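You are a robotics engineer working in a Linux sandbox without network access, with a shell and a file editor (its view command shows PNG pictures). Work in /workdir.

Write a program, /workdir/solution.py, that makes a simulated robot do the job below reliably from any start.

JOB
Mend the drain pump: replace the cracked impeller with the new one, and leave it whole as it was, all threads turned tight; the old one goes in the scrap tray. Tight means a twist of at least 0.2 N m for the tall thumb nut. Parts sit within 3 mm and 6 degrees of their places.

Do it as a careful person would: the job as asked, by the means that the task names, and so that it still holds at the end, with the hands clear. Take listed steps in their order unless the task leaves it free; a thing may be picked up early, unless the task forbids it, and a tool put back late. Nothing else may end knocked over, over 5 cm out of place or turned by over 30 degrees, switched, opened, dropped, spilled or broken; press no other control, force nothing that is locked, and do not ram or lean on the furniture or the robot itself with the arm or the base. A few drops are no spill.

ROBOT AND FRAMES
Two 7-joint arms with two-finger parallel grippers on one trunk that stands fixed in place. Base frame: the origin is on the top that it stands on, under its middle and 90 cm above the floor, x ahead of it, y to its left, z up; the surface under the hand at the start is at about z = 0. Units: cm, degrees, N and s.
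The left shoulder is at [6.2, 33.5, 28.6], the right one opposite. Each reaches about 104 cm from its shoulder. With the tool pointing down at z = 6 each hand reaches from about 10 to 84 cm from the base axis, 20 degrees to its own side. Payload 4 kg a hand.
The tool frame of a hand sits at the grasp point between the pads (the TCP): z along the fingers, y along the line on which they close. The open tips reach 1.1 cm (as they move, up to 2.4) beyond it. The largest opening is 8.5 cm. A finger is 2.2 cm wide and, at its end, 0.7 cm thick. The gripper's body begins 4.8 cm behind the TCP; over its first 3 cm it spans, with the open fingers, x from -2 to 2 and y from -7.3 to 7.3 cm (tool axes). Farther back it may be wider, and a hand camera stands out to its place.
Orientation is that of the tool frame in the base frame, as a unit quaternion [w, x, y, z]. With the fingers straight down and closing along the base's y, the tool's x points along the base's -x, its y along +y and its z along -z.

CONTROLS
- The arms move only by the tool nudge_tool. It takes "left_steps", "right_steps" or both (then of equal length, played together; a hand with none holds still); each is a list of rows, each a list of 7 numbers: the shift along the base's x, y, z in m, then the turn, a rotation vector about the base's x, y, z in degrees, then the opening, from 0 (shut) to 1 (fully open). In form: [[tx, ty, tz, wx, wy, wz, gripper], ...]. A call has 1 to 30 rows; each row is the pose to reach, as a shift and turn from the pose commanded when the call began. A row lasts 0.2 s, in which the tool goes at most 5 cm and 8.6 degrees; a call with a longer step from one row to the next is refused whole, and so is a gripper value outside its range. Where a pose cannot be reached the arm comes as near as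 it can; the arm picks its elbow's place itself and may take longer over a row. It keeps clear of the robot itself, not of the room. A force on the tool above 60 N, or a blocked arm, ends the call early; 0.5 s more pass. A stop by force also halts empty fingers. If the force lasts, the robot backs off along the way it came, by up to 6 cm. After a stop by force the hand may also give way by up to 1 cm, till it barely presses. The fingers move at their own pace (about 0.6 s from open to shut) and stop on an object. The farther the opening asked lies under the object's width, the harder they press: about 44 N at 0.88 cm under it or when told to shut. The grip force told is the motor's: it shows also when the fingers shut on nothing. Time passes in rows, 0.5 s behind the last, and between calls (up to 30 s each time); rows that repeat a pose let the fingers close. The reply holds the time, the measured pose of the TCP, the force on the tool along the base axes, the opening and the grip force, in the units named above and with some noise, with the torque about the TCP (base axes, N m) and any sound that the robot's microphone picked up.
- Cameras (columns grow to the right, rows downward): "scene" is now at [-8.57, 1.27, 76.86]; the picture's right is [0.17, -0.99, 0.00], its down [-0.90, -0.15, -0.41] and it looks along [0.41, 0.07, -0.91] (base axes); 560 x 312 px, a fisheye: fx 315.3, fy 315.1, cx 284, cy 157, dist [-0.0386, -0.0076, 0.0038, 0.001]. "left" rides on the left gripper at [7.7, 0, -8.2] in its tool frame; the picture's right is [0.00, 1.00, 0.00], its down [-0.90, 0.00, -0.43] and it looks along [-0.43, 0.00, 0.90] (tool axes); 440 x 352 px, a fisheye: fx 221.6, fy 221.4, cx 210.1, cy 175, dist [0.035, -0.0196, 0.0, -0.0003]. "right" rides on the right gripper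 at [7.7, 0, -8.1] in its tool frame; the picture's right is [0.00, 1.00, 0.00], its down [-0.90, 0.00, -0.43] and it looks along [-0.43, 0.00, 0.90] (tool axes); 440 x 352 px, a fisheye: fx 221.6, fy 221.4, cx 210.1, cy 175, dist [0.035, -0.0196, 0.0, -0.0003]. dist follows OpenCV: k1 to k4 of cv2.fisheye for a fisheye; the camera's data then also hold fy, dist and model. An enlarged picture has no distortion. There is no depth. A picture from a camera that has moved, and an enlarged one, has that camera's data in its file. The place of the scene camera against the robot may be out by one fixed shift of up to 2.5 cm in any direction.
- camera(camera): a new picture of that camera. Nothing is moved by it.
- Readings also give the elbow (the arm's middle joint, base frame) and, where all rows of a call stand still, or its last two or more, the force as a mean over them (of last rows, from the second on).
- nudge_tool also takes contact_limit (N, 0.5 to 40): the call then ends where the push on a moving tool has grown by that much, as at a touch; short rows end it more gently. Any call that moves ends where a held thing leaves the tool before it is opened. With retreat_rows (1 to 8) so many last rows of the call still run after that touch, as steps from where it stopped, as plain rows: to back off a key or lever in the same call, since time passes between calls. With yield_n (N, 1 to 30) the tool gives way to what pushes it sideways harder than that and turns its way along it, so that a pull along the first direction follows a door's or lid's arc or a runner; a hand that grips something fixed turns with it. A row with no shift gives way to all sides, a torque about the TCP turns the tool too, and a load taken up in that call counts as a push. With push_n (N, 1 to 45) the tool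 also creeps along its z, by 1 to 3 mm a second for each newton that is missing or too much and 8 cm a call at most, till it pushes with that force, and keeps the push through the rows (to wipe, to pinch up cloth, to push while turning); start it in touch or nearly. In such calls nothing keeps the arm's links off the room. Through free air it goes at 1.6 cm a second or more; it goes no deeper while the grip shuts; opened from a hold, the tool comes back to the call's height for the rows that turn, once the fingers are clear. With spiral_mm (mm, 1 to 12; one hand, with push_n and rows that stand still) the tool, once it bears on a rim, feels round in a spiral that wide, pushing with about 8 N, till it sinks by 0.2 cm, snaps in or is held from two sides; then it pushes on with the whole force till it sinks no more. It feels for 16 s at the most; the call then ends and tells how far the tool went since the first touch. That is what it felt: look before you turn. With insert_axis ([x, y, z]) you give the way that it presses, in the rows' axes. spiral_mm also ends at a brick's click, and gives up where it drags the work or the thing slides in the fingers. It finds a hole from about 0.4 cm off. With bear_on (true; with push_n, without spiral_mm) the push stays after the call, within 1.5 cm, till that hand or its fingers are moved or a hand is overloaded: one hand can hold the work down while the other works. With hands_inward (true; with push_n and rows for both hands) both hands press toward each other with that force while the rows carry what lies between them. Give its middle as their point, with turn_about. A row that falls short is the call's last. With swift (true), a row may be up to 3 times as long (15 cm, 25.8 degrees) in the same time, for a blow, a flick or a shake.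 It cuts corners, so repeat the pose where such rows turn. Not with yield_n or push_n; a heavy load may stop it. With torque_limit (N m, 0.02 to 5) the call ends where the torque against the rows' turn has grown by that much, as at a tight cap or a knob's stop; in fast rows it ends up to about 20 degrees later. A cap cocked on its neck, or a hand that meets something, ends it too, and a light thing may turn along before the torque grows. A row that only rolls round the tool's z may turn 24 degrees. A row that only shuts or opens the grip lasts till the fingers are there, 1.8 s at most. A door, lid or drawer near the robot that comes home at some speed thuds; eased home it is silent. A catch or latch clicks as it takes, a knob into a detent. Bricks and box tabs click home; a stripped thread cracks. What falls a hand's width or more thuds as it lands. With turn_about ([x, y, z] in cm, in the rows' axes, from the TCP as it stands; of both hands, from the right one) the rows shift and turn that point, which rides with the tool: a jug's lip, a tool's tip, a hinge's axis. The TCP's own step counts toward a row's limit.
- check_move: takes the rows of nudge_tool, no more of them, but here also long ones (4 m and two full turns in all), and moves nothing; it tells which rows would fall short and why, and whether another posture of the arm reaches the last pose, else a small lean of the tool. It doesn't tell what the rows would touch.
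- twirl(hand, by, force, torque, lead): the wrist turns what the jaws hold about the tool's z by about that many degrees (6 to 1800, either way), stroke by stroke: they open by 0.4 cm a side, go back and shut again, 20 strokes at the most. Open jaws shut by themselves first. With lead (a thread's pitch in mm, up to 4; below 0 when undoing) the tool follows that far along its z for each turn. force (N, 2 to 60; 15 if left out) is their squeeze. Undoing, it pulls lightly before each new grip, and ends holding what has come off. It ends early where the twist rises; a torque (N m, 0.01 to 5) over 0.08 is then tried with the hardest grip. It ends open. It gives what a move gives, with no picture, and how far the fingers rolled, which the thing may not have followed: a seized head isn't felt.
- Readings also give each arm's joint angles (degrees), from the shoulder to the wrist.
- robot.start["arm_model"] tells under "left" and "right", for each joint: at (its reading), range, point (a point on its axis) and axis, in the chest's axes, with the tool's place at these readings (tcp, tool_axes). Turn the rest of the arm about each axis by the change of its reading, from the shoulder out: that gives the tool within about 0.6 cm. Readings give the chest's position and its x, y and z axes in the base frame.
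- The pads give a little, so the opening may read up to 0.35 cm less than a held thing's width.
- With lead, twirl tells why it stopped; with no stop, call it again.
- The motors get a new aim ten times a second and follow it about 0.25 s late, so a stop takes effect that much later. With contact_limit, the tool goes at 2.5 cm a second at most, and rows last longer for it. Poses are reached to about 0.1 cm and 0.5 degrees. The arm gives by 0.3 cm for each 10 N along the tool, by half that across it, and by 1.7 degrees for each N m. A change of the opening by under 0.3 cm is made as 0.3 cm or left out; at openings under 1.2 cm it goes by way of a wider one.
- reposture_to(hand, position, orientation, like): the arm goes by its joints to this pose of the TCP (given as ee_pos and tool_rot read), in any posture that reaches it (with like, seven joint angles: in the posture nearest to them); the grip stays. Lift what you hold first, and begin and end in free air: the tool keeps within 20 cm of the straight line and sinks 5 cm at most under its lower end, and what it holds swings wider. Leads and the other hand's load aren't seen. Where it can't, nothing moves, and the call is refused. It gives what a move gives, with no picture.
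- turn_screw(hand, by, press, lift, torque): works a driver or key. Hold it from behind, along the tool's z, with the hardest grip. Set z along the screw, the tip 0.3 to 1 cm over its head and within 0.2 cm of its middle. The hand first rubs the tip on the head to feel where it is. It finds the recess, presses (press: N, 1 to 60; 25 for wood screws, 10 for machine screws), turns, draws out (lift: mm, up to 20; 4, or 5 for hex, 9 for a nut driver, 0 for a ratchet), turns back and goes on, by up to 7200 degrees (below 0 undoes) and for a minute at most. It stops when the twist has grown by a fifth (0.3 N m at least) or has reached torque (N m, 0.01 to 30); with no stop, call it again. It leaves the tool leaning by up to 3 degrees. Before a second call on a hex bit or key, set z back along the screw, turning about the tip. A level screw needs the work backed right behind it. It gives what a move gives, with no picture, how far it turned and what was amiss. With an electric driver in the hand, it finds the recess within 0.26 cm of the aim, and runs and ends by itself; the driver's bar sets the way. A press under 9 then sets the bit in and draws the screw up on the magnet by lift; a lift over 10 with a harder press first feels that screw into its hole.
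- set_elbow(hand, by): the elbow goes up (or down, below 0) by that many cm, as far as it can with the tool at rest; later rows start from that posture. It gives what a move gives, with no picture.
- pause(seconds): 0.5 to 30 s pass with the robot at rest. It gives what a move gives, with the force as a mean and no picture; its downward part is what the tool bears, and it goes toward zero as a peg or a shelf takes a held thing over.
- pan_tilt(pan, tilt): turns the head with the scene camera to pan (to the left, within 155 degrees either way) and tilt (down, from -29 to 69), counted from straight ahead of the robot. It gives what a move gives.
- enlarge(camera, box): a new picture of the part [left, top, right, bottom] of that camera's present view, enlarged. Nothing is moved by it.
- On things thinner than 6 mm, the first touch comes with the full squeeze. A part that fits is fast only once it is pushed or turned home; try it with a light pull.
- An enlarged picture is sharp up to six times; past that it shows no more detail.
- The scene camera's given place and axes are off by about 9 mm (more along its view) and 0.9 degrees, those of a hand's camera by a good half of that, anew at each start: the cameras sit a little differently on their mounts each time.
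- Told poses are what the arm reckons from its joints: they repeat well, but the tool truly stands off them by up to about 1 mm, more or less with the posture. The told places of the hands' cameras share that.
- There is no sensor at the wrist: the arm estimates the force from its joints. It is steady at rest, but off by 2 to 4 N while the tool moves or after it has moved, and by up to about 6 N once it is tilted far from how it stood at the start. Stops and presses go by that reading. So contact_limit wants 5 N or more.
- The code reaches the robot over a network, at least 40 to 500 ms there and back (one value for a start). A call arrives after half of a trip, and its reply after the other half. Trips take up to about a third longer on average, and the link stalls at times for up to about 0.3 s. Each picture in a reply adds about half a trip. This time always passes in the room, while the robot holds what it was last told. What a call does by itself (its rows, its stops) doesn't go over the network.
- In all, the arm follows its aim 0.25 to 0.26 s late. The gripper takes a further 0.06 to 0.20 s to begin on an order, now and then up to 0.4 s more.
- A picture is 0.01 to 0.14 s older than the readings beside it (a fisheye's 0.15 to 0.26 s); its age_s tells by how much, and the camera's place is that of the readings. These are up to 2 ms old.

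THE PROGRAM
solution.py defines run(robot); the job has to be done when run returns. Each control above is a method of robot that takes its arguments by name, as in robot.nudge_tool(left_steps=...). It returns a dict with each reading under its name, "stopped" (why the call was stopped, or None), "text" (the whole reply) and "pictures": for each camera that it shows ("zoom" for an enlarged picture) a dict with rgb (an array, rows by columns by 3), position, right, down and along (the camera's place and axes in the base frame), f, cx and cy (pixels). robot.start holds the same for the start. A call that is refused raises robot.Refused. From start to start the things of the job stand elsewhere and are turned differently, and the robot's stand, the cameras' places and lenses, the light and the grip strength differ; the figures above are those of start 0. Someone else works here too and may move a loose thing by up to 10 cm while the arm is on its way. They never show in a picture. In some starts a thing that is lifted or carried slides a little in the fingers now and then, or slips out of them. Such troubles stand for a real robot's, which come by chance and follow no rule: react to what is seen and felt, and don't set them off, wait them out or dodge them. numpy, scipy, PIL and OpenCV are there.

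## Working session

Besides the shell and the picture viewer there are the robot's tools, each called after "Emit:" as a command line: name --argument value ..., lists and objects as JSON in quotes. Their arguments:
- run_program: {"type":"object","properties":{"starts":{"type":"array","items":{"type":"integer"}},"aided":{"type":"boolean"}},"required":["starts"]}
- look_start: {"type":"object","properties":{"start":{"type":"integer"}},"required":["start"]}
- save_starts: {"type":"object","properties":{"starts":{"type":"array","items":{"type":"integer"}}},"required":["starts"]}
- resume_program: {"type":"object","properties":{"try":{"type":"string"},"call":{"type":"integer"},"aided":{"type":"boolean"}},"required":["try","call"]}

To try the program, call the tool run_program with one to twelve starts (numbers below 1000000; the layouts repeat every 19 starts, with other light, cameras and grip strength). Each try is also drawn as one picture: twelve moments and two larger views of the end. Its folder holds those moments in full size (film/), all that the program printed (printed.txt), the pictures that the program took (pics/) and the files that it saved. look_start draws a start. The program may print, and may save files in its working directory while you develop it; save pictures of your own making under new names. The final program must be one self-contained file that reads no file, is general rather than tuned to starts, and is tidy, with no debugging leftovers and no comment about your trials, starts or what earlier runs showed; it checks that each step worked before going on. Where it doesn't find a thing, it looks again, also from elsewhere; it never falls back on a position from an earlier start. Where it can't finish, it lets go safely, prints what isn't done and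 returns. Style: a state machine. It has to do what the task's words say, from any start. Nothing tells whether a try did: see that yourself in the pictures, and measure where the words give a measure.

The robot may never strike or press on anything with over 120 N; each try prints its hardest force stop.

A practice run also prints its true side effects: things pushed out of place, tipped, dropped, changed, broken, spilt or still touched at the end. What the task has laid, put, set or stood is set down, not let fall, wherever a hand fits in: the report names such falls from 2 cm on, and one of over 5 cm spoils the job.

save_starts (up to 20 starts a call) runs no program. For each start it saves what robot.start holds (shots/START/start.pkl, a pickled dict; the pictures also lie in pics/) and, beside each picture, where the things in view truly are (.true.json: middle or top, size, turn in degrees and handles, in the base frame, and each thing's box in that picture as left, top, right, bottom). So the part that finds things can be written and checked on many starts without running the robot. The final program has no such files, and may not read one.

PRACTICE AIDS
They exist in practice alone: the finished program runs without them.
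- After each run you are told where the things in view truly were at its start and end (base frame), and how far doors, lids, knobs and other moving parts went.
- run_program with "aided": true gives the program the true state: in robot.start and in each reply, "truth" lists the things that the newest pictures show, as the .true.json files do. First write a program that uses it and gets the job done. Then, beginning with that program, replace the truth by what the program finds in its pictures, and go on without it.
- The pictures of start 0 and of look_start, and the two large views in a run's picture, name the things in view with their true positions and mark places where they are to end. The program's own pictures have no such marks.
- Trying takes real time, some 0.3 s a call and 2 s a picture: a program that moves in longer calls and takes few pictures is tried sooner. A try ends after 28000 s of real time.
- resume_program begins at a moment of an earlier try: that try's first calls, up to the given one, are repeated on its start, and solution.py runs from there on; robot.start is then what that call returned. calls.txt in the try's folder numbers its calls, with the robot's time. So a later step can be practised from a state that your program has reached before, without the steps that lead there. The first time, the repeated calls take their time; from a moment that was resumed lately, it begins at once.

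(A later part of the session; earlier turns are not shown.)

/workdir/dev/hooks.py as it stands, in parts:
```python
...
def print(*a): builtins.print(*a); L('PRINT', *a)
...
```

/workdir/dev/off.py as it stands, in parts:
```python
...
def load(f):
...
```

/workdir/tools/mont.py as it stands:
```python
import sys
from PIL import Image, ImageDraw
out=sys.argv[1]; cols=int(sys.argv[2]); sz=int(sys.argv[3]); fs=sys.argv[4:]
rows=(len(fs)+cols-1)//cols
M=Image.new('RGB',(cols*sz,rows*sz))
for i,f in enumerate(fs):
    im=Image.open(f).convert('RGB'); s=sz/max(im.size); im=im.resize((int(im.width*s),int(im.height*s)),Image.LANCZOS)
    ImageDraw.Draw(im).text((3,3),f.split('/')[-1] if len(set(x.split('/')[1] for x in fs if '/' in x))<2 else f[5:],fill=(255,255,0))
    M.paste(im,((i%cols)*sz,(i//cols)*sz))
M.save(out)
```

View /workdir/runs/015_start26/film.png

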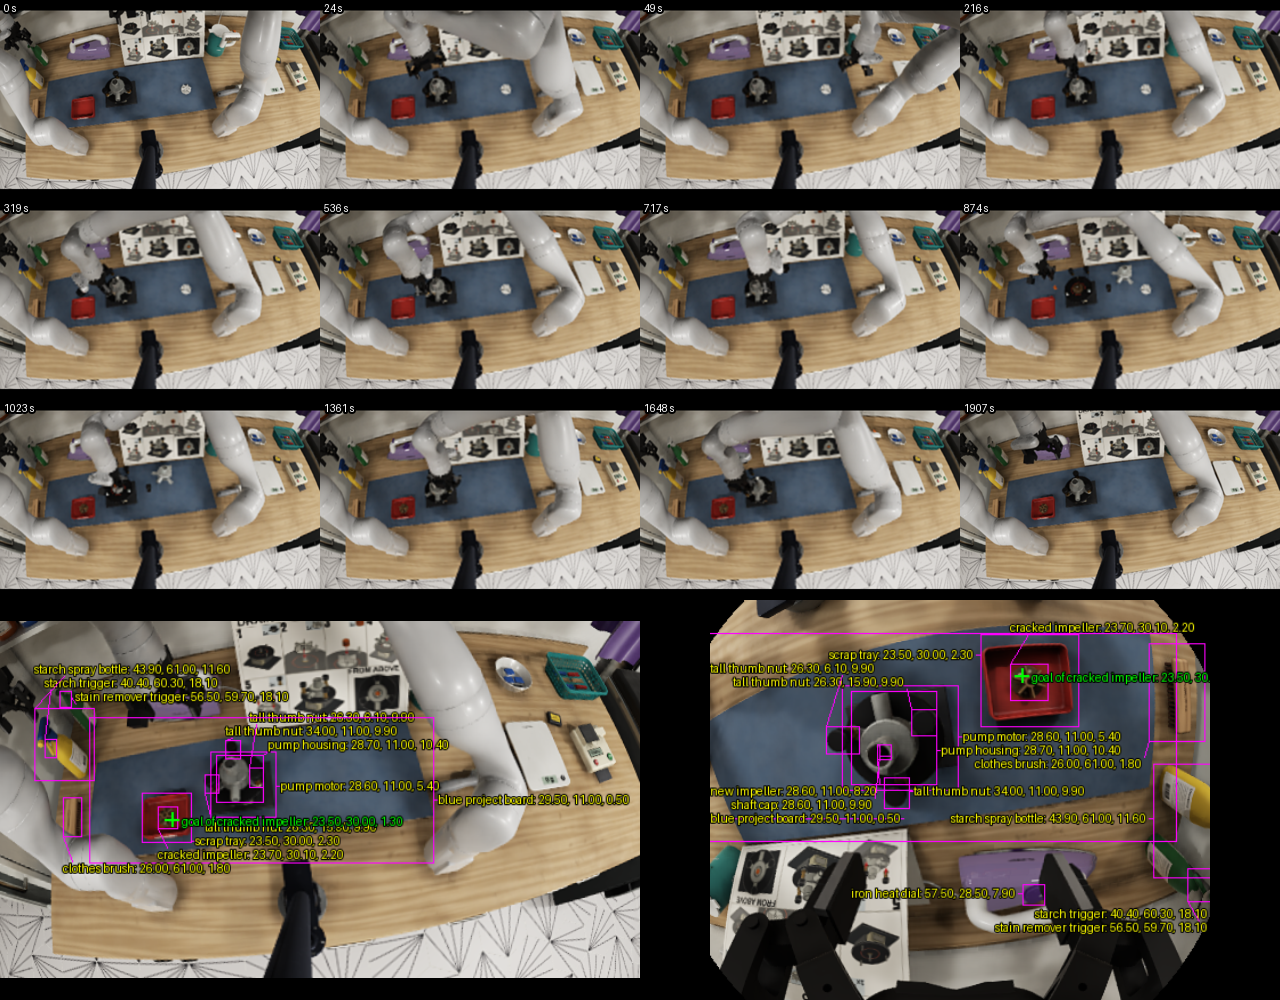

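```bash
cd /workdir && sed -n 1,45p runs/015_start26/log.txt | sed -E 's/( [01]\.[0-9]{2}\/[0-9]+)+//' | cut -c1-210 | grep -v "^==" | tail -22; ls runs/015_start26/film; grep -n -B12 -A3 "Slipped" runs/015_start26/log.txt | cut -c1-230
```

```text
   .23 t61 14r [ 3.99 47.91 12.68] [  0.2   0.2 -13.7] g8.5  -> p[31.03, 18.03, 29.96] F[-1.6, -0.9, 0.6] Tz0.16 w8.52 J7 112 J3 14 hardest press of base, trunk or arm so far: 309 N
  #13 see pump True at [28.44 11.06  5.4 ] yaw -0.3 tilt 0.0 | err [-0.06  0.06 -0.  ] true yaw 0 tilt 0 cpu 0.3
   .25 t64 8r [  2.77  -6.98 -12.64] [ -0.2  -0.2 -52. ] g3.5  -> p[33.82, 10.95, 17.38] F[-0.5, -1.9, -0.1] Tz0.15 w3.51 J7 74 J3 25 hardest press of base, trunk or arm so far: 309 N
  #14 see pump True at [28.43 11.12  5.4 ] yaw -0.2 tilt 0.0 | err [-0.07  0.12 -0.  ] true yaw 0 tilt 0 cpu 0.3
  #14 undisturbed True 
   .27 t66 2r [0.06 0.21 0.  ] [0.1 0.1 0.2] g3.5  -> p[33.87, 11.23, 17.32] F[-0.4, -1.0, 0.5] Tz0.16 w3.51 J7 73 J3 25 hardest press of base, trunk or arm so far: 309 N
   .28 t69 11r [-0.04 -0.13 -4.54] [0.1 0.1 0.1] g3.5 {'contact_limit': 6} -> p[33.83, 11.1, 12.87] F[1.2, 1.0, 2.3] Tz0.05 w3.48 J7 76 J3 24 hardest press of base, trunk or arm so far: 309 N
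  #15 see pump True at [28.4  11.11  5.4 ] yaw -0.0 tilt 0.0 | err [-0.1   0.11 -0.  ] true yaw 0 tilt 0 cpu 0.3
   .30 t70 2r [ 0.04  0.05 -0.12] [ 0.1  0.1 -0.1] g3.5  -> p[33.85, 11.11, 12.86] F[0.7, 0.7, 4.9] Tz0.04 w3.51 J7 76 J3 24 hardest press of base, trunk or arm so far: 309 N
   .31 t72 2r [0.   0.   0.22] [0. 0. 0.] g3.5  -> p[33.83, 11.09, 12.87] F[0.6, 0.7, 1.3] Tz0.04 w3.51 J7 76 J3 24 hardest press of base, trunk or arm so far: 309 N
   .32 t148 twirl {'hand': 'right', 'by': -1200, 'lead': -1.0} -> p[33.94, 10.97, 13.16] F[-0.3, -0.6, 0.5] Tz0.05 w3.72 J7 167 J3 -56 hardest press of base, trunk or arm so far: 309 N fingers rolled: -860.0 st
   .33 t216 twirl {'hand': 'right', 'by': -1200, 'lead': -1.0} -> p[33.95, 10.99, 13.34] F[-0.3, 0.0, 0.3] Tz0.24 w3.72 J7 165 J3 -58 hardest press of base, trunk or arm so far: 309 N fingers rolled: -720.0 str
   .34 t217 2r [-0.   -0.   -0.26] [0. 0. 0.] g3.7  -> p[33.95, 11.0, 13.08] F[0.2, 0.1, 1.3] Tz0.18 w3.72 J7 165 J3 -58 hardest press of base, trunk or arm so far: 309 N
   .35 t285 twirl {'hand': 'right', 'by': -1200, 'lead': -1.0} -> p[33.94, 10.82, 13.89] F[-0.5, -0.6, 0.6] Tz-0.04 w2.49 J7 165 J3 -60 hardest press of base, trunk or arm so far: 309 N fingers rolled: -720.0 s
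   .36 t287 4r [0.  0.  0.6] [0. 0. 0.] g1.3  -> p[33.93, 10.8, 14.46] F[-0.5, -1.3, 0.5] Tz0.04 w2.49 J7 166 J3 -60 hardest press of base, trunk or arm so far: 309 N
   .37 t290 12r [0. 0. 0.] [  -0.7    2.4 -165.5] g1.3  -> p[33.89, 10.81, 14.48] F[-0.1, -1.8, 1.6] Tz0.2 w2.49 J7 36 J3 1 hardest press of base, trunk or arm so far: 309 N
   .38 t292 6r [0. 0. 2.] [-0. -0. -0.] g1.3 {'contact_limit': 9} -> p[33.93, 10.79, 16.47] F[-1.1, -0.6, -0.8] Tz0.17 w2.49 J7 36 J3 1 hardest press of base, trunk or arm so far: 309 N
   .39 t293 3r [0.   0.   3.64] [-0.  0.  0.] g1.3  -> p[33.93, 10.82, 20.09] F[0.8, -1.5, -2.3] Tz0.03 w2.49 J7 36 J3 1 hardest press of base, trunk or arm so far: 309 N
   .40 t296 10r [ 6.27  4.18 -0.01] [-0.7 -0.7 67.7] g1.3  -> p[40.19, 14.95, 20.0] F[1.0, 0.1, 0.3] Tz-0.07 w2.49 J7 99 J3 -14 hardest press of base, trunk or arm so far: 309 N
  #16 see_load thumb nut 1 True at [40.12 14.96 17.15] yaw -20.5 tilt 0.2 | err [-0.08  0.06 -0.05] true yaw 42 tilt 1 inhand [0.04 0.   5.18] turn [-0.   -0.   61.56] planned [ 0.   -0.    5.18] cpu 0.1
  #17 undisturbed True
   .43 t302 21r [  0.07   0.02 -10.32] [0.1 0.  0.4] g1.3 {'contact_limit': 6} -> p[40.27, 14.99, 9.72] F[0.4, -1.1, 0.8] Tz0.03 w2.49 J7 98 J3 -14 hardest press of base, trunk or arm so far: 309 N
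00_0s.png
01_24s.png
02_49s.png
03_216s.png
04_319s.png
05_536s.png
06_717s.png
07_874s.png
08_1023s.png
09_1361s.png
10_1648s.png
11_1907s.png
453-== grip [thumb nut 2 fitted] goal fitted tries 1 t 1382 call 380
454-   .381 t1384 2r [-0.25  0.05  0.  ] [ 0.1  0.  -0.3] g3.5  -> p[40.2, 7.12, 17.3] F[1.3, 0.1, 0.5] Tz0.06 w3.6 J7 71 J3 -36 hardest press of base, trunk or arm so far: 309 N
455-   .382 t1389 21r [ -0.04  -0.   -10.24] [0.  0.1 0.1] g3.5 {'contact_limit': 6} -> p[40.16, 7.13, 7.02] F[0.2, 1.1, 1.9] Tz0.08 w3.6 J7 67 J3 -32 hardest press of base, trunk or arm so far: 309 N
456-   .383 t1390 3r [-0.   -0.   -0.98] [0. 0. 0.] g3.5 {'contact_limit': 6} -> p[40.14, 7.16, 6.03] F[-1.3, -1.2, 1.1] Tz0.14 w3.6 J7 67 J3 -31 hardest press of base, trunk or arm so far: 309 N
457-  #122 see thumb nut 2 True 0.85/318 at [40.14  7.16  3.2 ] yaw -60.0 tilt 0.0 | err [-0.06  0.06  0.  ] true yaw -14 tilt 0 cpu 0.1
458-   .385 t1392 2r [0.03 0.07 0.01] [0.1 0.  0.2] g3.5  -> p[40.17, 7.25, 6.06] F[-2.0, -0.7, 1.7] Tz0.1 w3.6 J7 67 J3 -31 hardest press of base, trunk or arm so far: 309 N
459-   .386 t1393 1r [0. 0. 0.] [0. 0. 0.] g1.3  -> p[40.17, 7.24, 6.05] F[-1.7, -0.7, 2.2] Tz0.11 w2.49 J7 67 J3 -31 hardest press of base, trunk or arm so far: 309 N
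460-== lift [thumb nut 2 fitted] goal fitted tries 1 t 1393 call 386
461-   .387 t1395 6r [0. 0. 2.] [ 0.  0. -0.] g1.3 {'contact_limit': 9} -> p[40.13, 7.22, 8.08] F[1.0, -0.6, -0.4] Tz0.02 w2.49 J7 68 J3 -32 hardest press of base, trunk or arm so far: 309 N
462-== carry [thumb nut 2 fitted] goal fitted tries 1 t 1395 call 387
463-   .388 t1397 7r [ 0.    0.   11.97] [ 0.  0. -0.] g1.3  -> p[40.15, 7.27, 20.05] F[0.4, -1.0, -0.4] Tz0.12 w2.49 J7 73 J3 -36 hardest press of base, trunk or arm so far: 309 N
464-   .389 t1398 10r [-14.01   8.65  -0.  ] [ -0.2  -0.4 -12.5] g1.3  -> p[35.09, 10.33, 20.01] F[1.2, -0.9, 1.0] Tz0.03 w1.29 J7 62 J3 -35 heard: thud hardest press of base, trunk or arm so far: 309 N stopped in row 4 (right han
465:  !! Slipped()
466-== recover [thumb nut 2 fitted] goal fitted tries 1 t 1398 call 389
467-   .390 t1400 1r [0. 0. 0.] [0. 0. 0.] g3.5  -> p[35.1, 10.33, 20.02] F[1.1, -1.0, 1.2] Tz0.02 w3.48 J7 62 J3 -35 hardest press of base, trunk or arm so far: 309 N
468-== review [thumb nut 2 fitted] goal fitted tries 1 t 1400 call 390
```

```bash
cd /workdir && python3 - <<'EOF'
import json,glob
for f in glob.glob('shots/7/pics/*true.json')+glob.glob('shots/7/*true.json'):
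    d=json.load(open(f))
    d=d if isinstance(d,list) else d.get('things',d)
    print(f)
    for x in d:
        if 'scene' in f: print('  ',{k:v for k,v in x.items() if k not in('box',)})
EOF
```

```text
shots/7/pics/000_scene.true.json
   {'name': 'pump motor', 'centre': [28.5, 11.0, 5.4], 'size': [15.0, 13.2, 9.0], 'yaw': -90.0, 'tilt': 0, 'foot_top_z': [0.9, 9.9]}
   {'name': 'new impeller', 'centre': [26.5, -20.0, 1.8], 'size': [4.8, 4.8, 1.8], 'yaw': -90.0, 'tilt': 0, 'foot_top_z': [0.9, 2.7]}
   {'name': 'pump housing', 'centre': [28.6, 11.0, 10.4], 'size': [11.6, 12.6, 6.6], 'yaw': -90.0, 'tilt': 0, 'foot_top_z': [7.1, 13.7]}
   {'name': 'tall thumb nut', 'centre': [33.9, 11.0, 9.9], 'size': [2.5, 2.5, 4.6], 'yaw': -90.0, 'tilt': 0, 'foot_top_z': [7.6, 12.2]}
   {'name': 'tall thumb nut', 'centre': [26.2, 15.9, 9.9], 'size': [2.5, 2.5, 4.6], 'yaw': -90.0, 'tilt': 0, 'foot_top_z': [7.6, 12.2]}
   {'name': 'tall thumb nut', 'centre': [26.2, 6.1, 9.9], 'size': [2.5, 2.5, 4.6], 'yaw': -90.0, 'tilt': 0, 'foot_top_z': [7.6, 12.2]}
   {'name': 'scrap', 'top': [23.5, 30.0, 1.3], 'size': [11.4, 9.4], 'yaw': -90.0}
   {'name': 'starch trigger', 'centre': [40.4, 60.3, 18.1], 'handles': [[39.7, 60.2, 17.2]], 'moves': 'turns', 'axis': [0.17, -0.98, 0.0], 'pivot': [41.5, 60.5, 20.7], 'now': -0.0, 'shut_open': [0.0, 20.0]}
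   {'name': 'stain remover trigger', 'centre': [56.5, 59.7, 18.1], 'handles': [[55.9, 59.5, 17.2]], 'moves': 'turns', 'axis': [0.34, -0.94, 0.0], 'pivot': [57.6, 60.1, 20.7], 'now': -0.0, 'shut_open': [0.0, 20.0]}
   {'name': 'starch spray bottle', 'centre': [43.9, 61.0, 11.6], 'size': [8.2, 5.0, 23.2], 'yaw': -170.0, 'tilt': 0, 'foot_top_z': [0.0, 23.2]}
   {'name': 'leaflet', 'centre': [54.0, -12.8, 13.7], 'size': [42.0, 19.3, 27.4], 'yaw': -90.0, 'tilt': 0, 'foot_top_z': [0.0, 27.4]}
   {'name': 'iron heat dial', 'centre': [57.5, 28.5, 7.9], 'handles': [[57.5, 28.5, 8.0]], 'moves': 'turns', 'axis': [0.0, 0.0, -1.0], 'pivot': [57.5, 28.5, 7.4], 'now': 0.0, 'shut_open': [0.0, 270.0]}
   {'name': 'blue project board', 'centre': [29.5, 11.0, 0.5], 'size': [88.0, 29.0, 0.9], 'yaw': -90.0, 'tilt': 0, 'foot_top_z': [0.0, 0.9]}
   {'name': 'stain remover spray bottle', 'centre': [59.9, 60.9, 11.6], 'size': [8.2, 5.0, 23.2], 'yaw': -160.0, 'tilt': 0, 'foot_top_z': [0.0, 23.2]}
   {'name': 'iron plug', 'centre': [67.8, -5.0, 17.2], 'size': [2.8, 4.8, 2.8], 'yaw': -90.0, 'tilt': 90, 'foot_top_z': [14.8, 19.6]}
   {'name': 'iron', 'centre': [57.5, 30.0, 7.6], 'size': [28.0, 11.5, 15.1], 'yaw': -90.0, 'tilt': 0, 'foot_top_z': [0.0, 15.1], 'handles': [[57.5, 29.0, 12.9]]}
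shots/7/pics/000_right.true.json
shots/7/pics/000_left.true.json
```

```bash
cd /workdir && sed -n 1,26p runs/015_start26/log.txt | sed -E 's/( [01]\.[0-9]{2}\/[0-9]+)+//' | cut -c1-260; for s in 23 27 28; do echo; grep "^   \.2[0-3] " runs/015_start$s/log.txt | cut -c1-200;  grep -c "hardest press" runs/015_start$s/log.txt; done; grep -l "hardest press" runs/*/log.txt; python3 tools/mont.py v/m1.png 2 800 runs/015_start26/film/02_49s.png runs/015_start26/o012*
```

```text
== survey [thumb nut 1 set aside] goal None tries 0 t 0 call 0
   .1 t2 7r [0.  0.  7.2] [0. 0. 0.] g8.5  -> p[45.99, 56.26, 33.44] F[-20.3, 10.1, 9.2] Tz0.86 w8.52 J7 -140 J3 42 the left wrist leant on something, up to 384 N hardest press of base, trunk or arm so far: 309 N stopped in row 7 (left hand): the arm was block
   .2 t5 13r [-12.99  -1.26   3.56] [0. 0. 0.] g8.5  -> p[34.59, 53.83, 36.04] F[3.2, 1.6, 0.2] Tz0.01 w8.52 J7 -139 J3 44 the left wrist leant on something, up to 7 N hardest press of base, trunk or arm so far: 309 N
   .3 t7 4r [-5.62  2.39 -7.44] [-0.1  0.1 -9.9] g8.5  -> p[31.96, 1.95, 29.94] F[-0.5, -0.8, -0.6] Tz0.16 w8.52 J7 118 J3 3 hardest press of base, trunk or arm so far: 309 N
  #3 recognise pump 0.89 at [29.   11.3   5.81] yaw -0.0 tilt 0.0 | err [0.5  0.3  0.41] true yaw 0 tilt 0 cpu 6.2
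== calibrate [thumb nut 1 set aside] goal None tries 0 t 7 call 6
   .7 t16 5r [-2.97  9.35 -8.68] [-0. -0. 28.] g8.5  -> p[29.05, 11.41, 21.28] F[0.6, -0.1, -1.2] Tz-0.03 w8.52 J7 135 J3 -3 hardest press of base, trunk or arm so far: 309 N
   .9 t20 13r [-0.08 -0.13  0.02] [ -0.2  -0.1 -90. ] g8.5  -> p[28.97, 11.18, 21.34] F[1.7, 0.2, 0.3] Tz-0.01 w8.52 J7 54 J3 17 hardest press of base, trunk or arm so far: 309 N
   .11 t24 13r [ 0.1   0.19 -0.05] [  0.1  -0.4 -89.9] g8.5  -> p[29.0, 11.39, 21.29] F[0.0, 1.2, -0.7] Tz0.01 w8.52 J7 -26 J3 40 hardest press of base, trunk or arm so far: 309 N
   .13 t28 13r [ 0.16 -0.09 -0.04] [ -0.    0.1 -89.8] g8.5  -> p[29.21, 11.38, 21.18] F[-0.7, -0.2, 1.1] Tz0.1 w8.52 J7 -103 J3 64 hardest press of base, trunk or arm so far: 309 N
  error [-0.15 -0.28  0.26] [ 0.58 -0.28 -0.22] ['0.88/423', '0.92/389', '0.88/382', '0.85/399'] at [28.44 11.05  5.4 ] yaw -0.2 tilt 0.0 | err [-0.06  0.05 -0.  ] true yaw 0 tilt 0
== review [thumb nut 1 set aside] goal None tries 0 t 28 call 14
   .15 t34 21r [-3.47 -1.02  5.95] [  0.3  -0.2 163.8] g8.5  -> p[25.77, 10.29, 27.26] F[0.6, -0.8, -0.5] Tz0.04 w8.52 J7 36 J3 25 hardest press of base, trunk or arm so far: 309 N
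   .16 t37 11r [-1.65 -0.48  2.83] [ 0.  -0.1 78. ] g8.5  -> p[24.12, 9.8, 30.02] F[0.0, -1.1, 0.0] Tz0.09 w8.52 J7 106 J3 8 hardest press of base, trunk or arm so far: 309 N
  #9 recognise scrap tray 0.81 at [23.7  30.22  2.3 ] yaw -0.3 tilt 0.0 | err [ 0.2   0.22 -0.  ] true yaw 0 tilt 0 cpu 1.0
   .21 t49 12r [  2.94 -39.74 -12.72] [-0.1 -0.2 13.7] g8.5  -> p[27.0, -29.96, 17.3] F[1.6, 0.9, -0.9] Tz0.03 w8.52 J7 174 J3 27 hardest press of base, trunk or arm so far: 309 N
  #12 recognise new impeller 0.96 at [ 26.45 -19.96   1.72] yaw 179.5 tilt 0.8 | err [-0.05  0.04 -0.08] true yaw 0 tilt 0 cpu 13.8
   .23 t61 14r [ 3.99 47.91 12.68] [  0.2   0.2 -13.7] g8.5  -> p[31.03, 18.03, 29.96] F[-1.6, -0.9, 0.6] Tz0.16 w8.52 J7 112 J3 14 hardest press of base, trunk or arm so far: 309 N
  #13 see pump True at [28.44 11.06  5.4 ] yaw -0.3 tilt 0.0 | err [-0.06  0.06 -0.  ] true yaw 0 tilt 0 cpu 0.3
== approach [thumb nut 1 set aside] goal None tries 0 t 61 call 24
   .25 t64 8r [  2.77  -6.98 -12.64] [ -0.2  -0.2 -52. ] g3.5  -> p[33.82, 10.95, 17.38] F[-0.5, -1.9, -0.1] Tz0.15 w3.51 J7 74 J3 25 hardest press of base, trunk or arm so far: 309 N
  #14 see pump True at [28.43 11.12  5.4 ] yaw -0.2 tilt 0.0 | err [-0.07  0.12 -0.  ] true yaw 0 tilt 0 cpu 0.3
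  #14 undisturbed True 
== grip [thumb nut 1 set aside] goal set aside tries 1 t 64 call 26
   .27 t66 2r [0.06 0.21 0.  ] [0.1 0.1 0.2] g3.5  -> p[33.87, 11.23, 17.32] F[-0.4, -1.0, 0.5] Tz0.16 w3.51 J7 73 J3 25 hardest press of base, trunk or arm so far: 309 N
   .28 t69 11r [-0.04 -0.13 -4.54] [0.1 0.1 0.1] g3.5 {'contact_limit': 6} -> p[33.83, 11.1, 12.87] F[1.2, 1.0, 2.3] Tz0.05 w3.48 J7 76 J3 24 hardest press of base, trunk or arm so far: 309 N

   .21 t49 14r [ -0.26 -48.19 -12.71] [-0.3 -0.3  8.1] g8.5  -> p[30.84, -30.32, 17.32] F[0.5, -0.2, 2.1] Tz0.02 w8.51 J7 174 J3 19
   .23 t61 14r [ 0.14 48.33 12.69] [ 0.   0.2 -7.9] g8.5  -> p[30.96, 18.1, 30.0] F[-0.1, -1.2, 1.2] Tz0.04 w8.51 J7 108 J3 3
0

   .21 t45 12r [  3.2  -40.01 -12.74] [-0.1 -0.1 13.6] g8.5  -> p[27.0, -30.07, 17.25] F[-0.8, 1.2, 2.2] Tz-0.07 w8.53 J7 175 J3 28
   .23 t60 14r [ 4.   48.07 12.74] [ -0.1   0.2 -13.8] g8.5  -> p[30.99, 18.09, 29.96] F[-0.8, -0.3, 1.9] Tz-0.16 w8.53 J7 111 J3 12
0

   .21 t49 12r [  3.2  -40.51 -12.74] [-0.1  0.2 12.6] g8.5  -> p[27.14, -30.42, 17.26] F[-0.2, 0.1, -0.3] Tz-0.01 w8.51 J7 175 J3 26
   .23 t62 14r [ 3.82 48.41 12.76] [  0.1  -0.1 -12.7] g8.5  -> p[30.94, 18.07, 30.01] F[-1.6, 0.0, -1.2] Tz-0.11 w8.51 J7 110 J3 11
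0
runs/013_start17/log.txt
runs/015_start26/log.txt
```

View /workdir/v/m1.png

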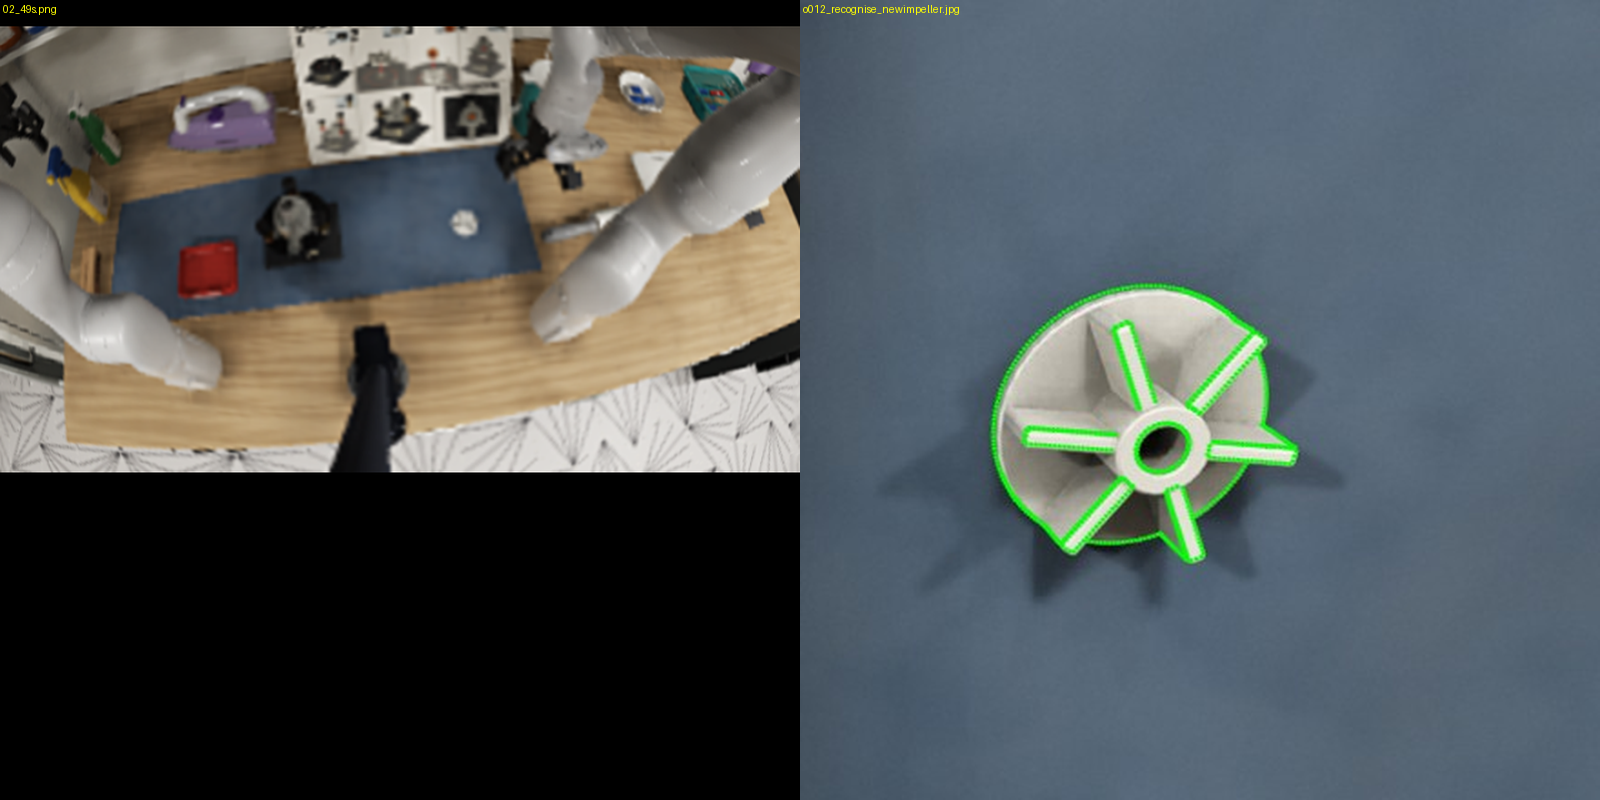

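```bash
cd /workdir && python3 - <<'EOF'
import pickle,numpy as np,json,glob
np.set_printoptions(precision=1,suppress=True,linewidth=200)
for s in range(19):
    st=pickle.load(open(f'shots/{s}/start.pkl','rb'))
    d=json.load(open(f'shots/{s}/pics/000_scene.true.json')); d=d if isinstance(d,list) else d['things']
    pm=[x for x in d if x['name']=='pump motor']
    print(s,'L',np.array(st['left_ee_pos']),'elb',np.array(st['left_elbow']),'J',np.array(st['left_joint angles']).round(),'R',np.array(st['right_ee_pos']),'pump',pm[0]['centre'][:2] if pm else None, st['head pan, tilt'])
names={}
for f in glob.glob('shots/*/pics/*true.json'):
    d=json.load(open(f)); d=d if isinstance(d,list) else d['things']
    for x in d: names.setdefault(x['name'],[]).append((f.split('/')[1],x.get('centre',x.get('top')),x.get('size')))
for k,v in names.items(): print(k,len(v),v[0])
EOF
ls runs/015_start26/pics | head -5; head -c 1500 runs/015_start26/calls.txt
```

```text
0 L [43.8 44.9 27.4] elb [18.3 29.7 68.7] J [  18.   17.   47.   98.  -13.   71. -148.] R [37.4  4.  31.1] pump [28.5, 11.0] [9.7, 65.7]
1 L [46.2 59.4 29.1] elb [24.4 37.5 66.1] J [ -12.   26.   34.   79.  -15.   79. -134.] R [37.6  0.6 34.2] pump [28.5, 11.0] [6.1, 56.4]
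2 L [45.4 60.2 28.4] elb [22.4 40.  66.7] J [ -21.   25.   21.   80.   -9.   77. -137.] R [37.6 -1.9 33.3] pump [28.5, 11.0] [-9.9, 68.8]
3 L [45.9 44.2 33.6] elb [19.4 27.5 68.1] J [  26.   19.   59.   86.  -17.   84. -146.] R [37.6 -3.2 35.2] pump [33.5, 11.0] [-17.5, 59.1]
4 L [41.9 46.7 37. ] elb [15.7 29.2 69.4] J [  26.   14.   61.   86.  -12.   88. -145.] R [37.5  2.1 33.9] pump [33.5, 11.0] [37.8, 42.6]
5 L [40.1 36.7 32.6] elb [13.9 54.1 64.1] J [108. -33.  78.  99.  33.  88. 147.] R [37.6  1.  28.1] pump [28.5, 11.0] [-22.1, 60.8]
6 L [34.9 47.4 37. ] elb [ 6.6 33.8 70.7] J [ -19.    1.    8.   94.   -0.   85. -153.] R [37.6 -1.4 30.5] pump [28.2, 11.5] [-13.3, 46.6]
7 L [41.8 42.  27.6] elb [15.9 27.8 69.2] J [  32.   15.   58.  102.  -13.   70. -150.] R [37.6 -1.  28.5] pump [28.5, 11.0] [-2.7, 57.7]
8 L [41.2 52.  32.2] elb [15.9 34.3 69.5] J [  -4.   13.   32.   90.   -7.   79. -144.] R [37.4  4.  31.5] pump [28.5, 11.0] [38.1, 68.8]
9 L [45.8 45.4 32.6] elb [19.2 29.3 68.4] J [  19.   18.   50.   87.  -14.   81. -148.] R [37.5  2.8 33.3] pump [28.5, 11.0] [43.1, 56.8]
10 L [40.6 47.8 28.6] elb [14.9 32.8 69.7] J [   6.   12.   36.   99.   -7.   71. -148.] R [37.6  0.8 30.7] pump [32.2, 16.5] [-9.9, 61.8]
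11 L [45.  43.6 33.4] elb [17.8 28.4 68.7] J [  25.   17.   54.   88.  -14.   82. -150.] R [37.6  1.1 36.5] pump [28.5, 11.0] [-5.2, 53.5]
12 L [41.4 35.2 33.9] elb [15.4 52.9 64.5] J [112. -32.  81.  96.  32.  90. 147.] R [37.6  2.7 27.4] pump [33.5, 11.0] [-0.1, 44.8]
13 L [44.7 55.1 29.8] elb [21.3 35.3 67.7] J [  -6.   21.   34.   85.  -12.   77. -138.] R [37.6  3.  36.8] pump [28.5, 11.0] [25.5, 52.5]
14 L [46.  59.  29.7] elb [23.9 37.4 66.4] J [ -12.   25.   34.   79.  -14.   80. -134.] R [37.3  4.8 35.3] pump [28.5, 16.0] [39.0, 58.0]
15 L [37.6 47.  35.6] elb [ 9.2 34.1 70.5] J [ -10.    4.   16.   93.   -1.   83. -154.] R [37.6 -0.7 30.8] pump [28.5, 11.0] [34.4, 65.2]
16 L [43.5 45.  37.2] elb [14.4 33.5 69.8] J [   1.   11.   24.   83.   -4.   87. -157.] R [37.6 -2.  32.1] pump [33.5, 11.0] [7.6, 68.8]
17 L [45.  43.7 35.6] elb [17.5 28.5 68.8] J [  25.   16.   56.   84.  -13.   86. -150.] R [37.1  5.8 29.4] pump [27.0, 11.5] [23.3, 59.7]
18 L [40.6 47.7 30.6] elb [15.6 30.4 69.5] J [  20.   13.   54.   97.  -11.   76. -144.] R [37.6  0.7 34.3] pump [27.2, 11.4] [20.6, 44.4]
pump motor 57 ('3', [33.5, 11.0, 5.4], [15.0, 13.2, 9.0])
new impeller 57 ('3', [31.5, -20.0, 1.8], [4.8, 4.8, 1.8])
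pump housing 57 ('3', [33.6, 11.0, 10.4], [11.6, 12.6, 6.6])
tall thumb nut 171 ('3', [38.9, 11.0, 9.9], [2.5, 2.5, 4.6])
scrap 57 ('3', [28.5, 30.0, 1.3], [11.4, 9.4])
starch trigger 57 ('3', [45.4, 60.3, 18.1], None)
stain remover trigger 57 ('3', [61.5, 59.7, 18.1], None)
starch spray bottle 57 ('3', [48.9, 61.0, 11.6], [8.2, 5.0, 23.2])
iron heat dial 33 ('3', [62.5, 28.5, 7.9], None)
leaflet 57 ('3', [59.0, -12.8, 13.7], [42.0, 19.3, 27.4])
stain remover spray bottle 45 ('3', [64.9, 60.9, 11.6], [8.2, 5.0, 23.2])
blue project board 42 ('3', [34.5, 11.0, 0.5], [88.0, 29.0, 0.9])
iron 6 ('3', [62.5, 30.0, 7.6], [28.0, 11.5, 15.1])
clothes brush 24 ('3', [31.0, 61.0, 1.8], [14.0, 4.4, 3.6])
shaft cap 42 ('8', [28.5, 11.0, 9.9], [1.6, 1.6, 1.5])
cracked impeller 39 ('8', [28.5, 11.0, 8.2], [4.8, 4.8, 1.8])
iron plug 39 ('8', [67.8, -5.0, 17.2], [2.8, 4.8, 2.8])
iron cord 9 ('5', [62.2, 1.9, 3.4], None)
scrap tray 6 ('10', [27.3, 35.5, 2.3], [12.0, 10.0, 2.8])
000_left.json
000_left.png
000_right.json
000_right.png
000_scene.json
1 1.9 s nudge_tool
2 5.2 s nudge_tool
3 6.7 s nudge_tool
4 6.9 s camera
5 7.3 s camera
6 8.0 s enlarge
7 16.0 s nudge_tool
8 16.2 s enlarge
9 19.9 s nudge_tool
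10 20.1 s enlarge
11 24.0 s nudge_tool
12 24.2 s enlarge
13 27.9 s nudge_tool
14 28.1 s enlarge
15 34.5 s nudge_tool
16 37.4 s nudge_tool
17 37.6 s camera
18 38.2 s enlarge
19 39.5 s camera
20 40.2 s enlarge
21 48.8 s nudge_tool
22 49.0 s enlarge
23 61.2 s nudge_tool
24 61.4 s enlarge
25 64.2 s nudge_tool
26 64.4 s enlarge
27 65.9 s nudge_tool
28 68.8 s nudge_tool
29 69.0 s enlarge
30 70.5 s nudge_tool
31 71.7 s nudge_tool
32 147.8 s twirl
33 216.3 s twirl
34 217.4 s nudge_tool
35 285.1 s twirl
36 286.6 s nudge_tool
37 289.9 s nudge_tool
38 291.8 s nudge_tool
39 293.2 s nudge_tool
40 295.9 s nudge_tool
41 296.1 s enlarge
42 296.5 s camera
43 302.0 s nudge_tool
44 304.1 s nudge_tool
45 306.7 s nudge_tool
46 307.6 s nudge_tool
47 309.2 s nudge_tool
48 310.2 s nudge_tool
49 311.5 s nudge_tool
50 313.0 s nudge_tool
51 313.2 s enlarge
52 315.1 s nudge_tool
53 315.4 s enlarge
54 315.9 s camera
55 318.9 s nudge_tool
56 319.2 s enlarge
57 320.6 s nudge_tool
58 321.7 s nudge_tool
59 396.9 s twirl
60 466.8 s twirl
61 468.0 s nudge_tool
62 535.5 s twirl
63 537.0 s nudge_tool
64 540.3 s nudge_tool
65 542.2 s nudge_tool
66 543.6 s nudge_tool
67 546.4 s nudge_tool
68 546.6 s enlarge
69 547.0 s camera
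70 552.4 s nudge_tool
71 554.5 s nudge_tool
72 556.9 s nudge_tool
73 557.8 s nudge_tool
74 559.4 s nudge_tool
75 560.3 s nudge_tool
76
```

```bash
cd /workdir && python3 tools/mont.py v/m1.png 2 800 shots/7/pics/000_scene.png shots/7/pics/000_left.png runs/015_start26/film/00_0s.png runs/015_start26/film/01_24s.png
```

```text
(no output)
```

View /workdir/v/m1.png

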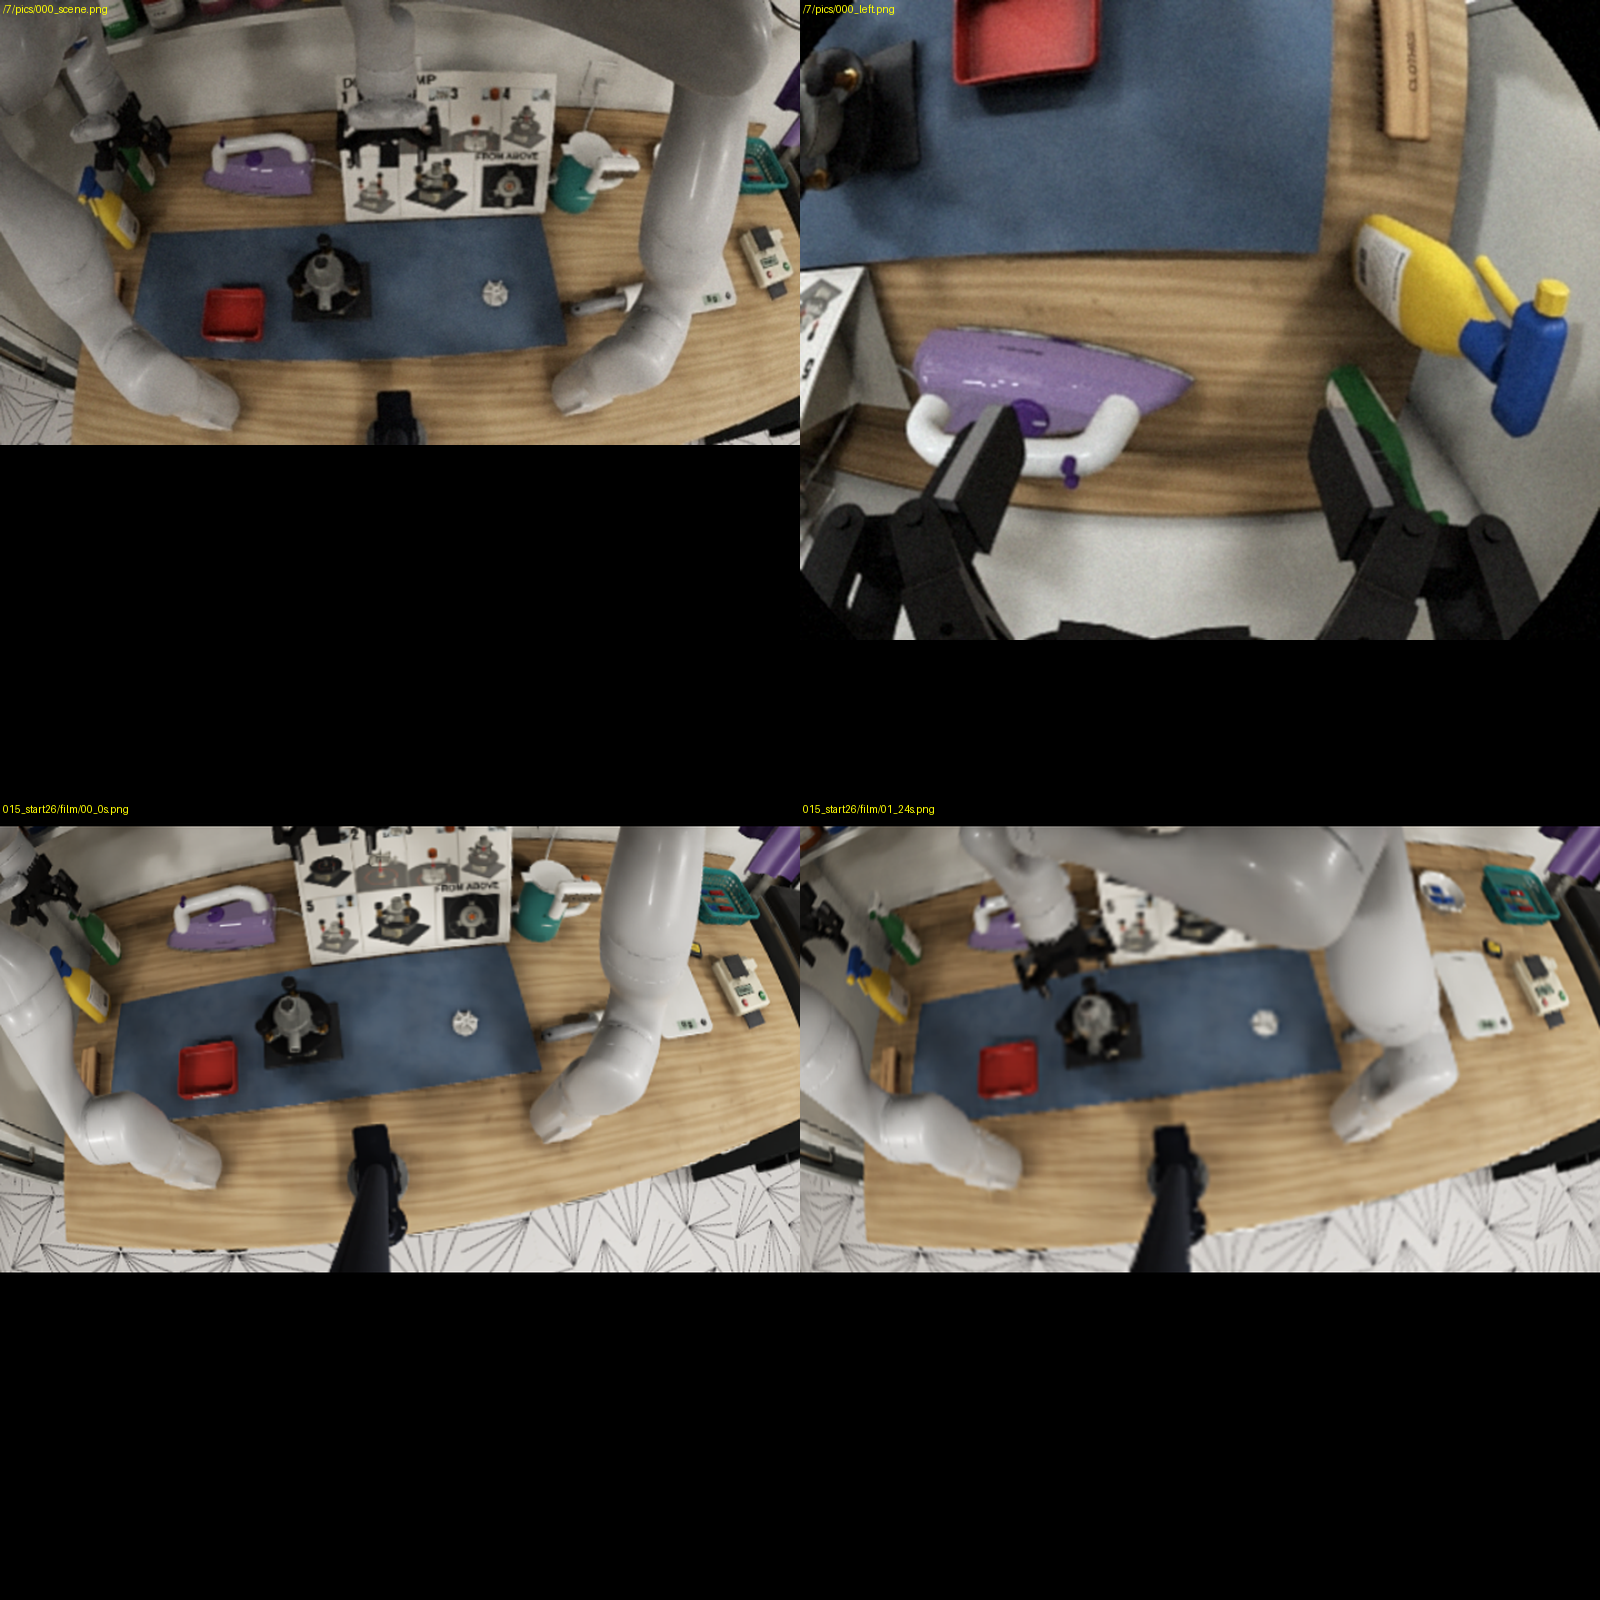

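```bash
cd /workdir && cat > solution.py <<'EOF'
import pickle
def run(robot):
    seen={}
    for i,(pan,tilt) in enumerate(((0,10),(40,10),(-40,10),(75,10),(20,-15))):
        robot.pan_tilt(pan=pan,tilt=tilt)
        r=robot.camera(camera='scene')
        pickle.dump(r['pictures'],open(f'v{i}.pkl','wb'))
        for x in r.get('truth',[]): seen[x['name']+str(x.get('centre'))]={k:v for k,v in x.items() if k!='box'}
    with open('seen.txt','w') as f:
        for x in seen.values(): print(x,file=f)
    pickle.dump(robot.start,open('start.pkl','wb'))
EOF
```

```text
(no output)
```

Emit:
run_program --starts '[26]' --aided true

```text
start 26: the program ran to its end; ended at 12 s after 10 calls; force stops 0; side effects: none; picture: runs/016_start26/film.png
truly, at the start (base frame, cm): pump motor middle [28.5, 11.0, 5.4], turned -90.0 degrees; new impeller middle [26.5, -20.0, 1.8], turned -90.0 degrees; pump housing middle [28.6, 11.0, 10.4], turned -90.0 degrees; shaft cap middle [28.5, 11.0, 9.9], turned -90.0 degrees; tall thumb nut middle [33.9, 11.0, 9.9], turned -90.0 degrees; tall thumb nut middle [26.2, 15.9, 9.9], turned -90.0 degrees; tall thumb nut middle [26.2, 6.1, 9.9], turned -90.0 degrees; scrap top [23.5, 30.0, 1.3], turned -90.0 degrees; stain remover trigger middle [56.5, 59.7, 18.1], turned to -0.0 degrees (shut 0.0, open 20.0); starch trigger middle [40.4, 60.3, 18.1], turned to -0.0 degrees (shut 0.0, open 20.0); starch spray bottle middle [43.9, 61.0, 11.6], turned -170.0 degrees; stain remover spray bottle middle [59.9, 60.9, 11.6], turned -160.0 degrees; leaflet middle [54.0, -12.8, 13.7], turned -90.0 degrees; iron heat dial middle [57.5, 28.5, 7.9], turned to 0.0 degrees (shut 0.0, open 270.0); iron plug middle [67.8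, -5.0, 17.2], turned -90.0 degrees; clothes brush middle [26.0, 61.0, 1.8], turned -176.0 degrees
truly, at the end (base frame, cm): pump motor middle [28.5, 11.0, 5.4], turned -90.0 degrees; new impeller middle [26.5, -20.0, 1.8], turned -90.0 degrees; pump housing middle [28.6, 11.0, 10.4], turned -90.0 degrees; shaft cap middle [28.5, 11.0, 9.9], turned -90.0 degrees; tall thumb nut middle [33.9, 11.0, 9.9], turned -90.0 degrees; tall thumb nut middle [26.2, 15.9, 9.9], turned -90.0 degrees; tall thumb nut middle [26.2, 6.1, 9.9], turned -90.0 degrees; scrap top [23.5, 30.0, 1.3], turned -90.0 degrees; stain remover trigger middle [56.5, 59.7, 18.1], turned to -0.0 degrees (shut 0.0, open 20.0); starch trigger middle [40.4, 60.3, 18.1], turned to -0.0 degrees (shut 0.0, open 20.0); starch spray bottle middle [43.9, 61.0, 11.6], turned -170.0 degrees; stain remover spray bottle middle [59.9, 60.9, 11.6], turned -160.0 degrees; leaflet middle [54.0, -12.8, 13.7], turned -90.0 degrees; iron heat dial middle [57.5, 28.5, 7.9], turned to 0.0 degrees (shut 0.0, open 270.0); iron plug middle [67.8, -5.0, 17.2], turned -90.0 degrees; clothes brush middle [26.0, 61.0, 1.8], turned -176.0 degrees
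truly, parts that move: stain remover trigger turns from 0 (shut) to 20 (open) degrees: -0 at the start, -0 to -0 on the way, -0 at the end; starch trigger turns from 0 (shut) to 20 (open) degrees: -0 at the start, -0 to -0 on the way, -0 at the end; iron heat dial turns from 0 (shut) to 270 (open) degrees: 0 at the start, 0 to 0 on the way, 0 at the end
```

```bash
cd /workdir && cut -c1-260 runs/016_start26/seen.txt | grep -v "pump\|nut\|impeller\|trigger"; ls runs/016_start26/pics; python3 tools/mont.py v/m1.png 2 900 $(ls runs/016_start26/pics/*scene.png | tail -5)
```

```text
{'name': 'shaft cap', 'centre': [28.5, 11.0, 9.9], 'size': [1.6, 1.6, 1.5], 'yaw': -90.0, 'tilt': 0, 'foot_top_z': [9.1, 10.6]}
{'name': 'scrap', 'top': [23.5, 30.0, 1.3], 'size': [11.4, 9.4], 'yaw': -90.0}
{'name': 'starch spray bottle', 'centre': [43.9, 61.0, 11.6], 'size': [8.2, 5.0, 23.2], 'yaw': -170.0, 'tilt': 0, 'foot_top_z': [0.0, 23.2]}
{'name': 'stain remover spray bottle', 'centre': [59.9, 60.9, 11.6], 'size': [8.2, 5.0, 23.2], 'yaw': -160.0, 'tilt': 0, 'foot_top_z': [0.0, 23.2]}
{'name': 'leaflet', 'centre': [54.0, -12.8, 13.7], 'size': [42.0, 19.3, 27.4], 'yaw': -90.0, 'tilt': 0, 'foot_top_z': [0.0, 27.4]}
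{'name': 'iron heat dial', 'centre': [57.5, 28.5, 7.9], 'handles': [[57.5, 28.5, 8.0]], 'moves': 'turns', 'axis': [0.0, 0.0, -1.0], 'pivot': [57.5, 28.5, 7.4], 'now': 0.0, 'shut_open': [0.0, 270.0]}
{'name': 'iron plug', 'centre': [67.8, -5.0, 17.2], 'size': [2.8, 4.8, 2.8], 'yaw': -90.0, 'tilt': 90, 'foot_top_z': [14.8, 19.6]}
{'name': 'clothes brush', 'centre': [26.0, 61.0, 1.8], 'size': [14.0, 4.4, 3.6], 'yaw': -176.0, 'tilt': 0, 'foot_top_z': [0.0, 3.6]}
000_left.json
000_left.png
000_right.json
000_right.png
000_scene.json
000_scene.png
002_scene.json
002_scene.png
004_scene.json
004_scene.png
006_scene.json
006_scene.png
008_scene.json
008_scene.png
010_scene.json
010_scene.png
```

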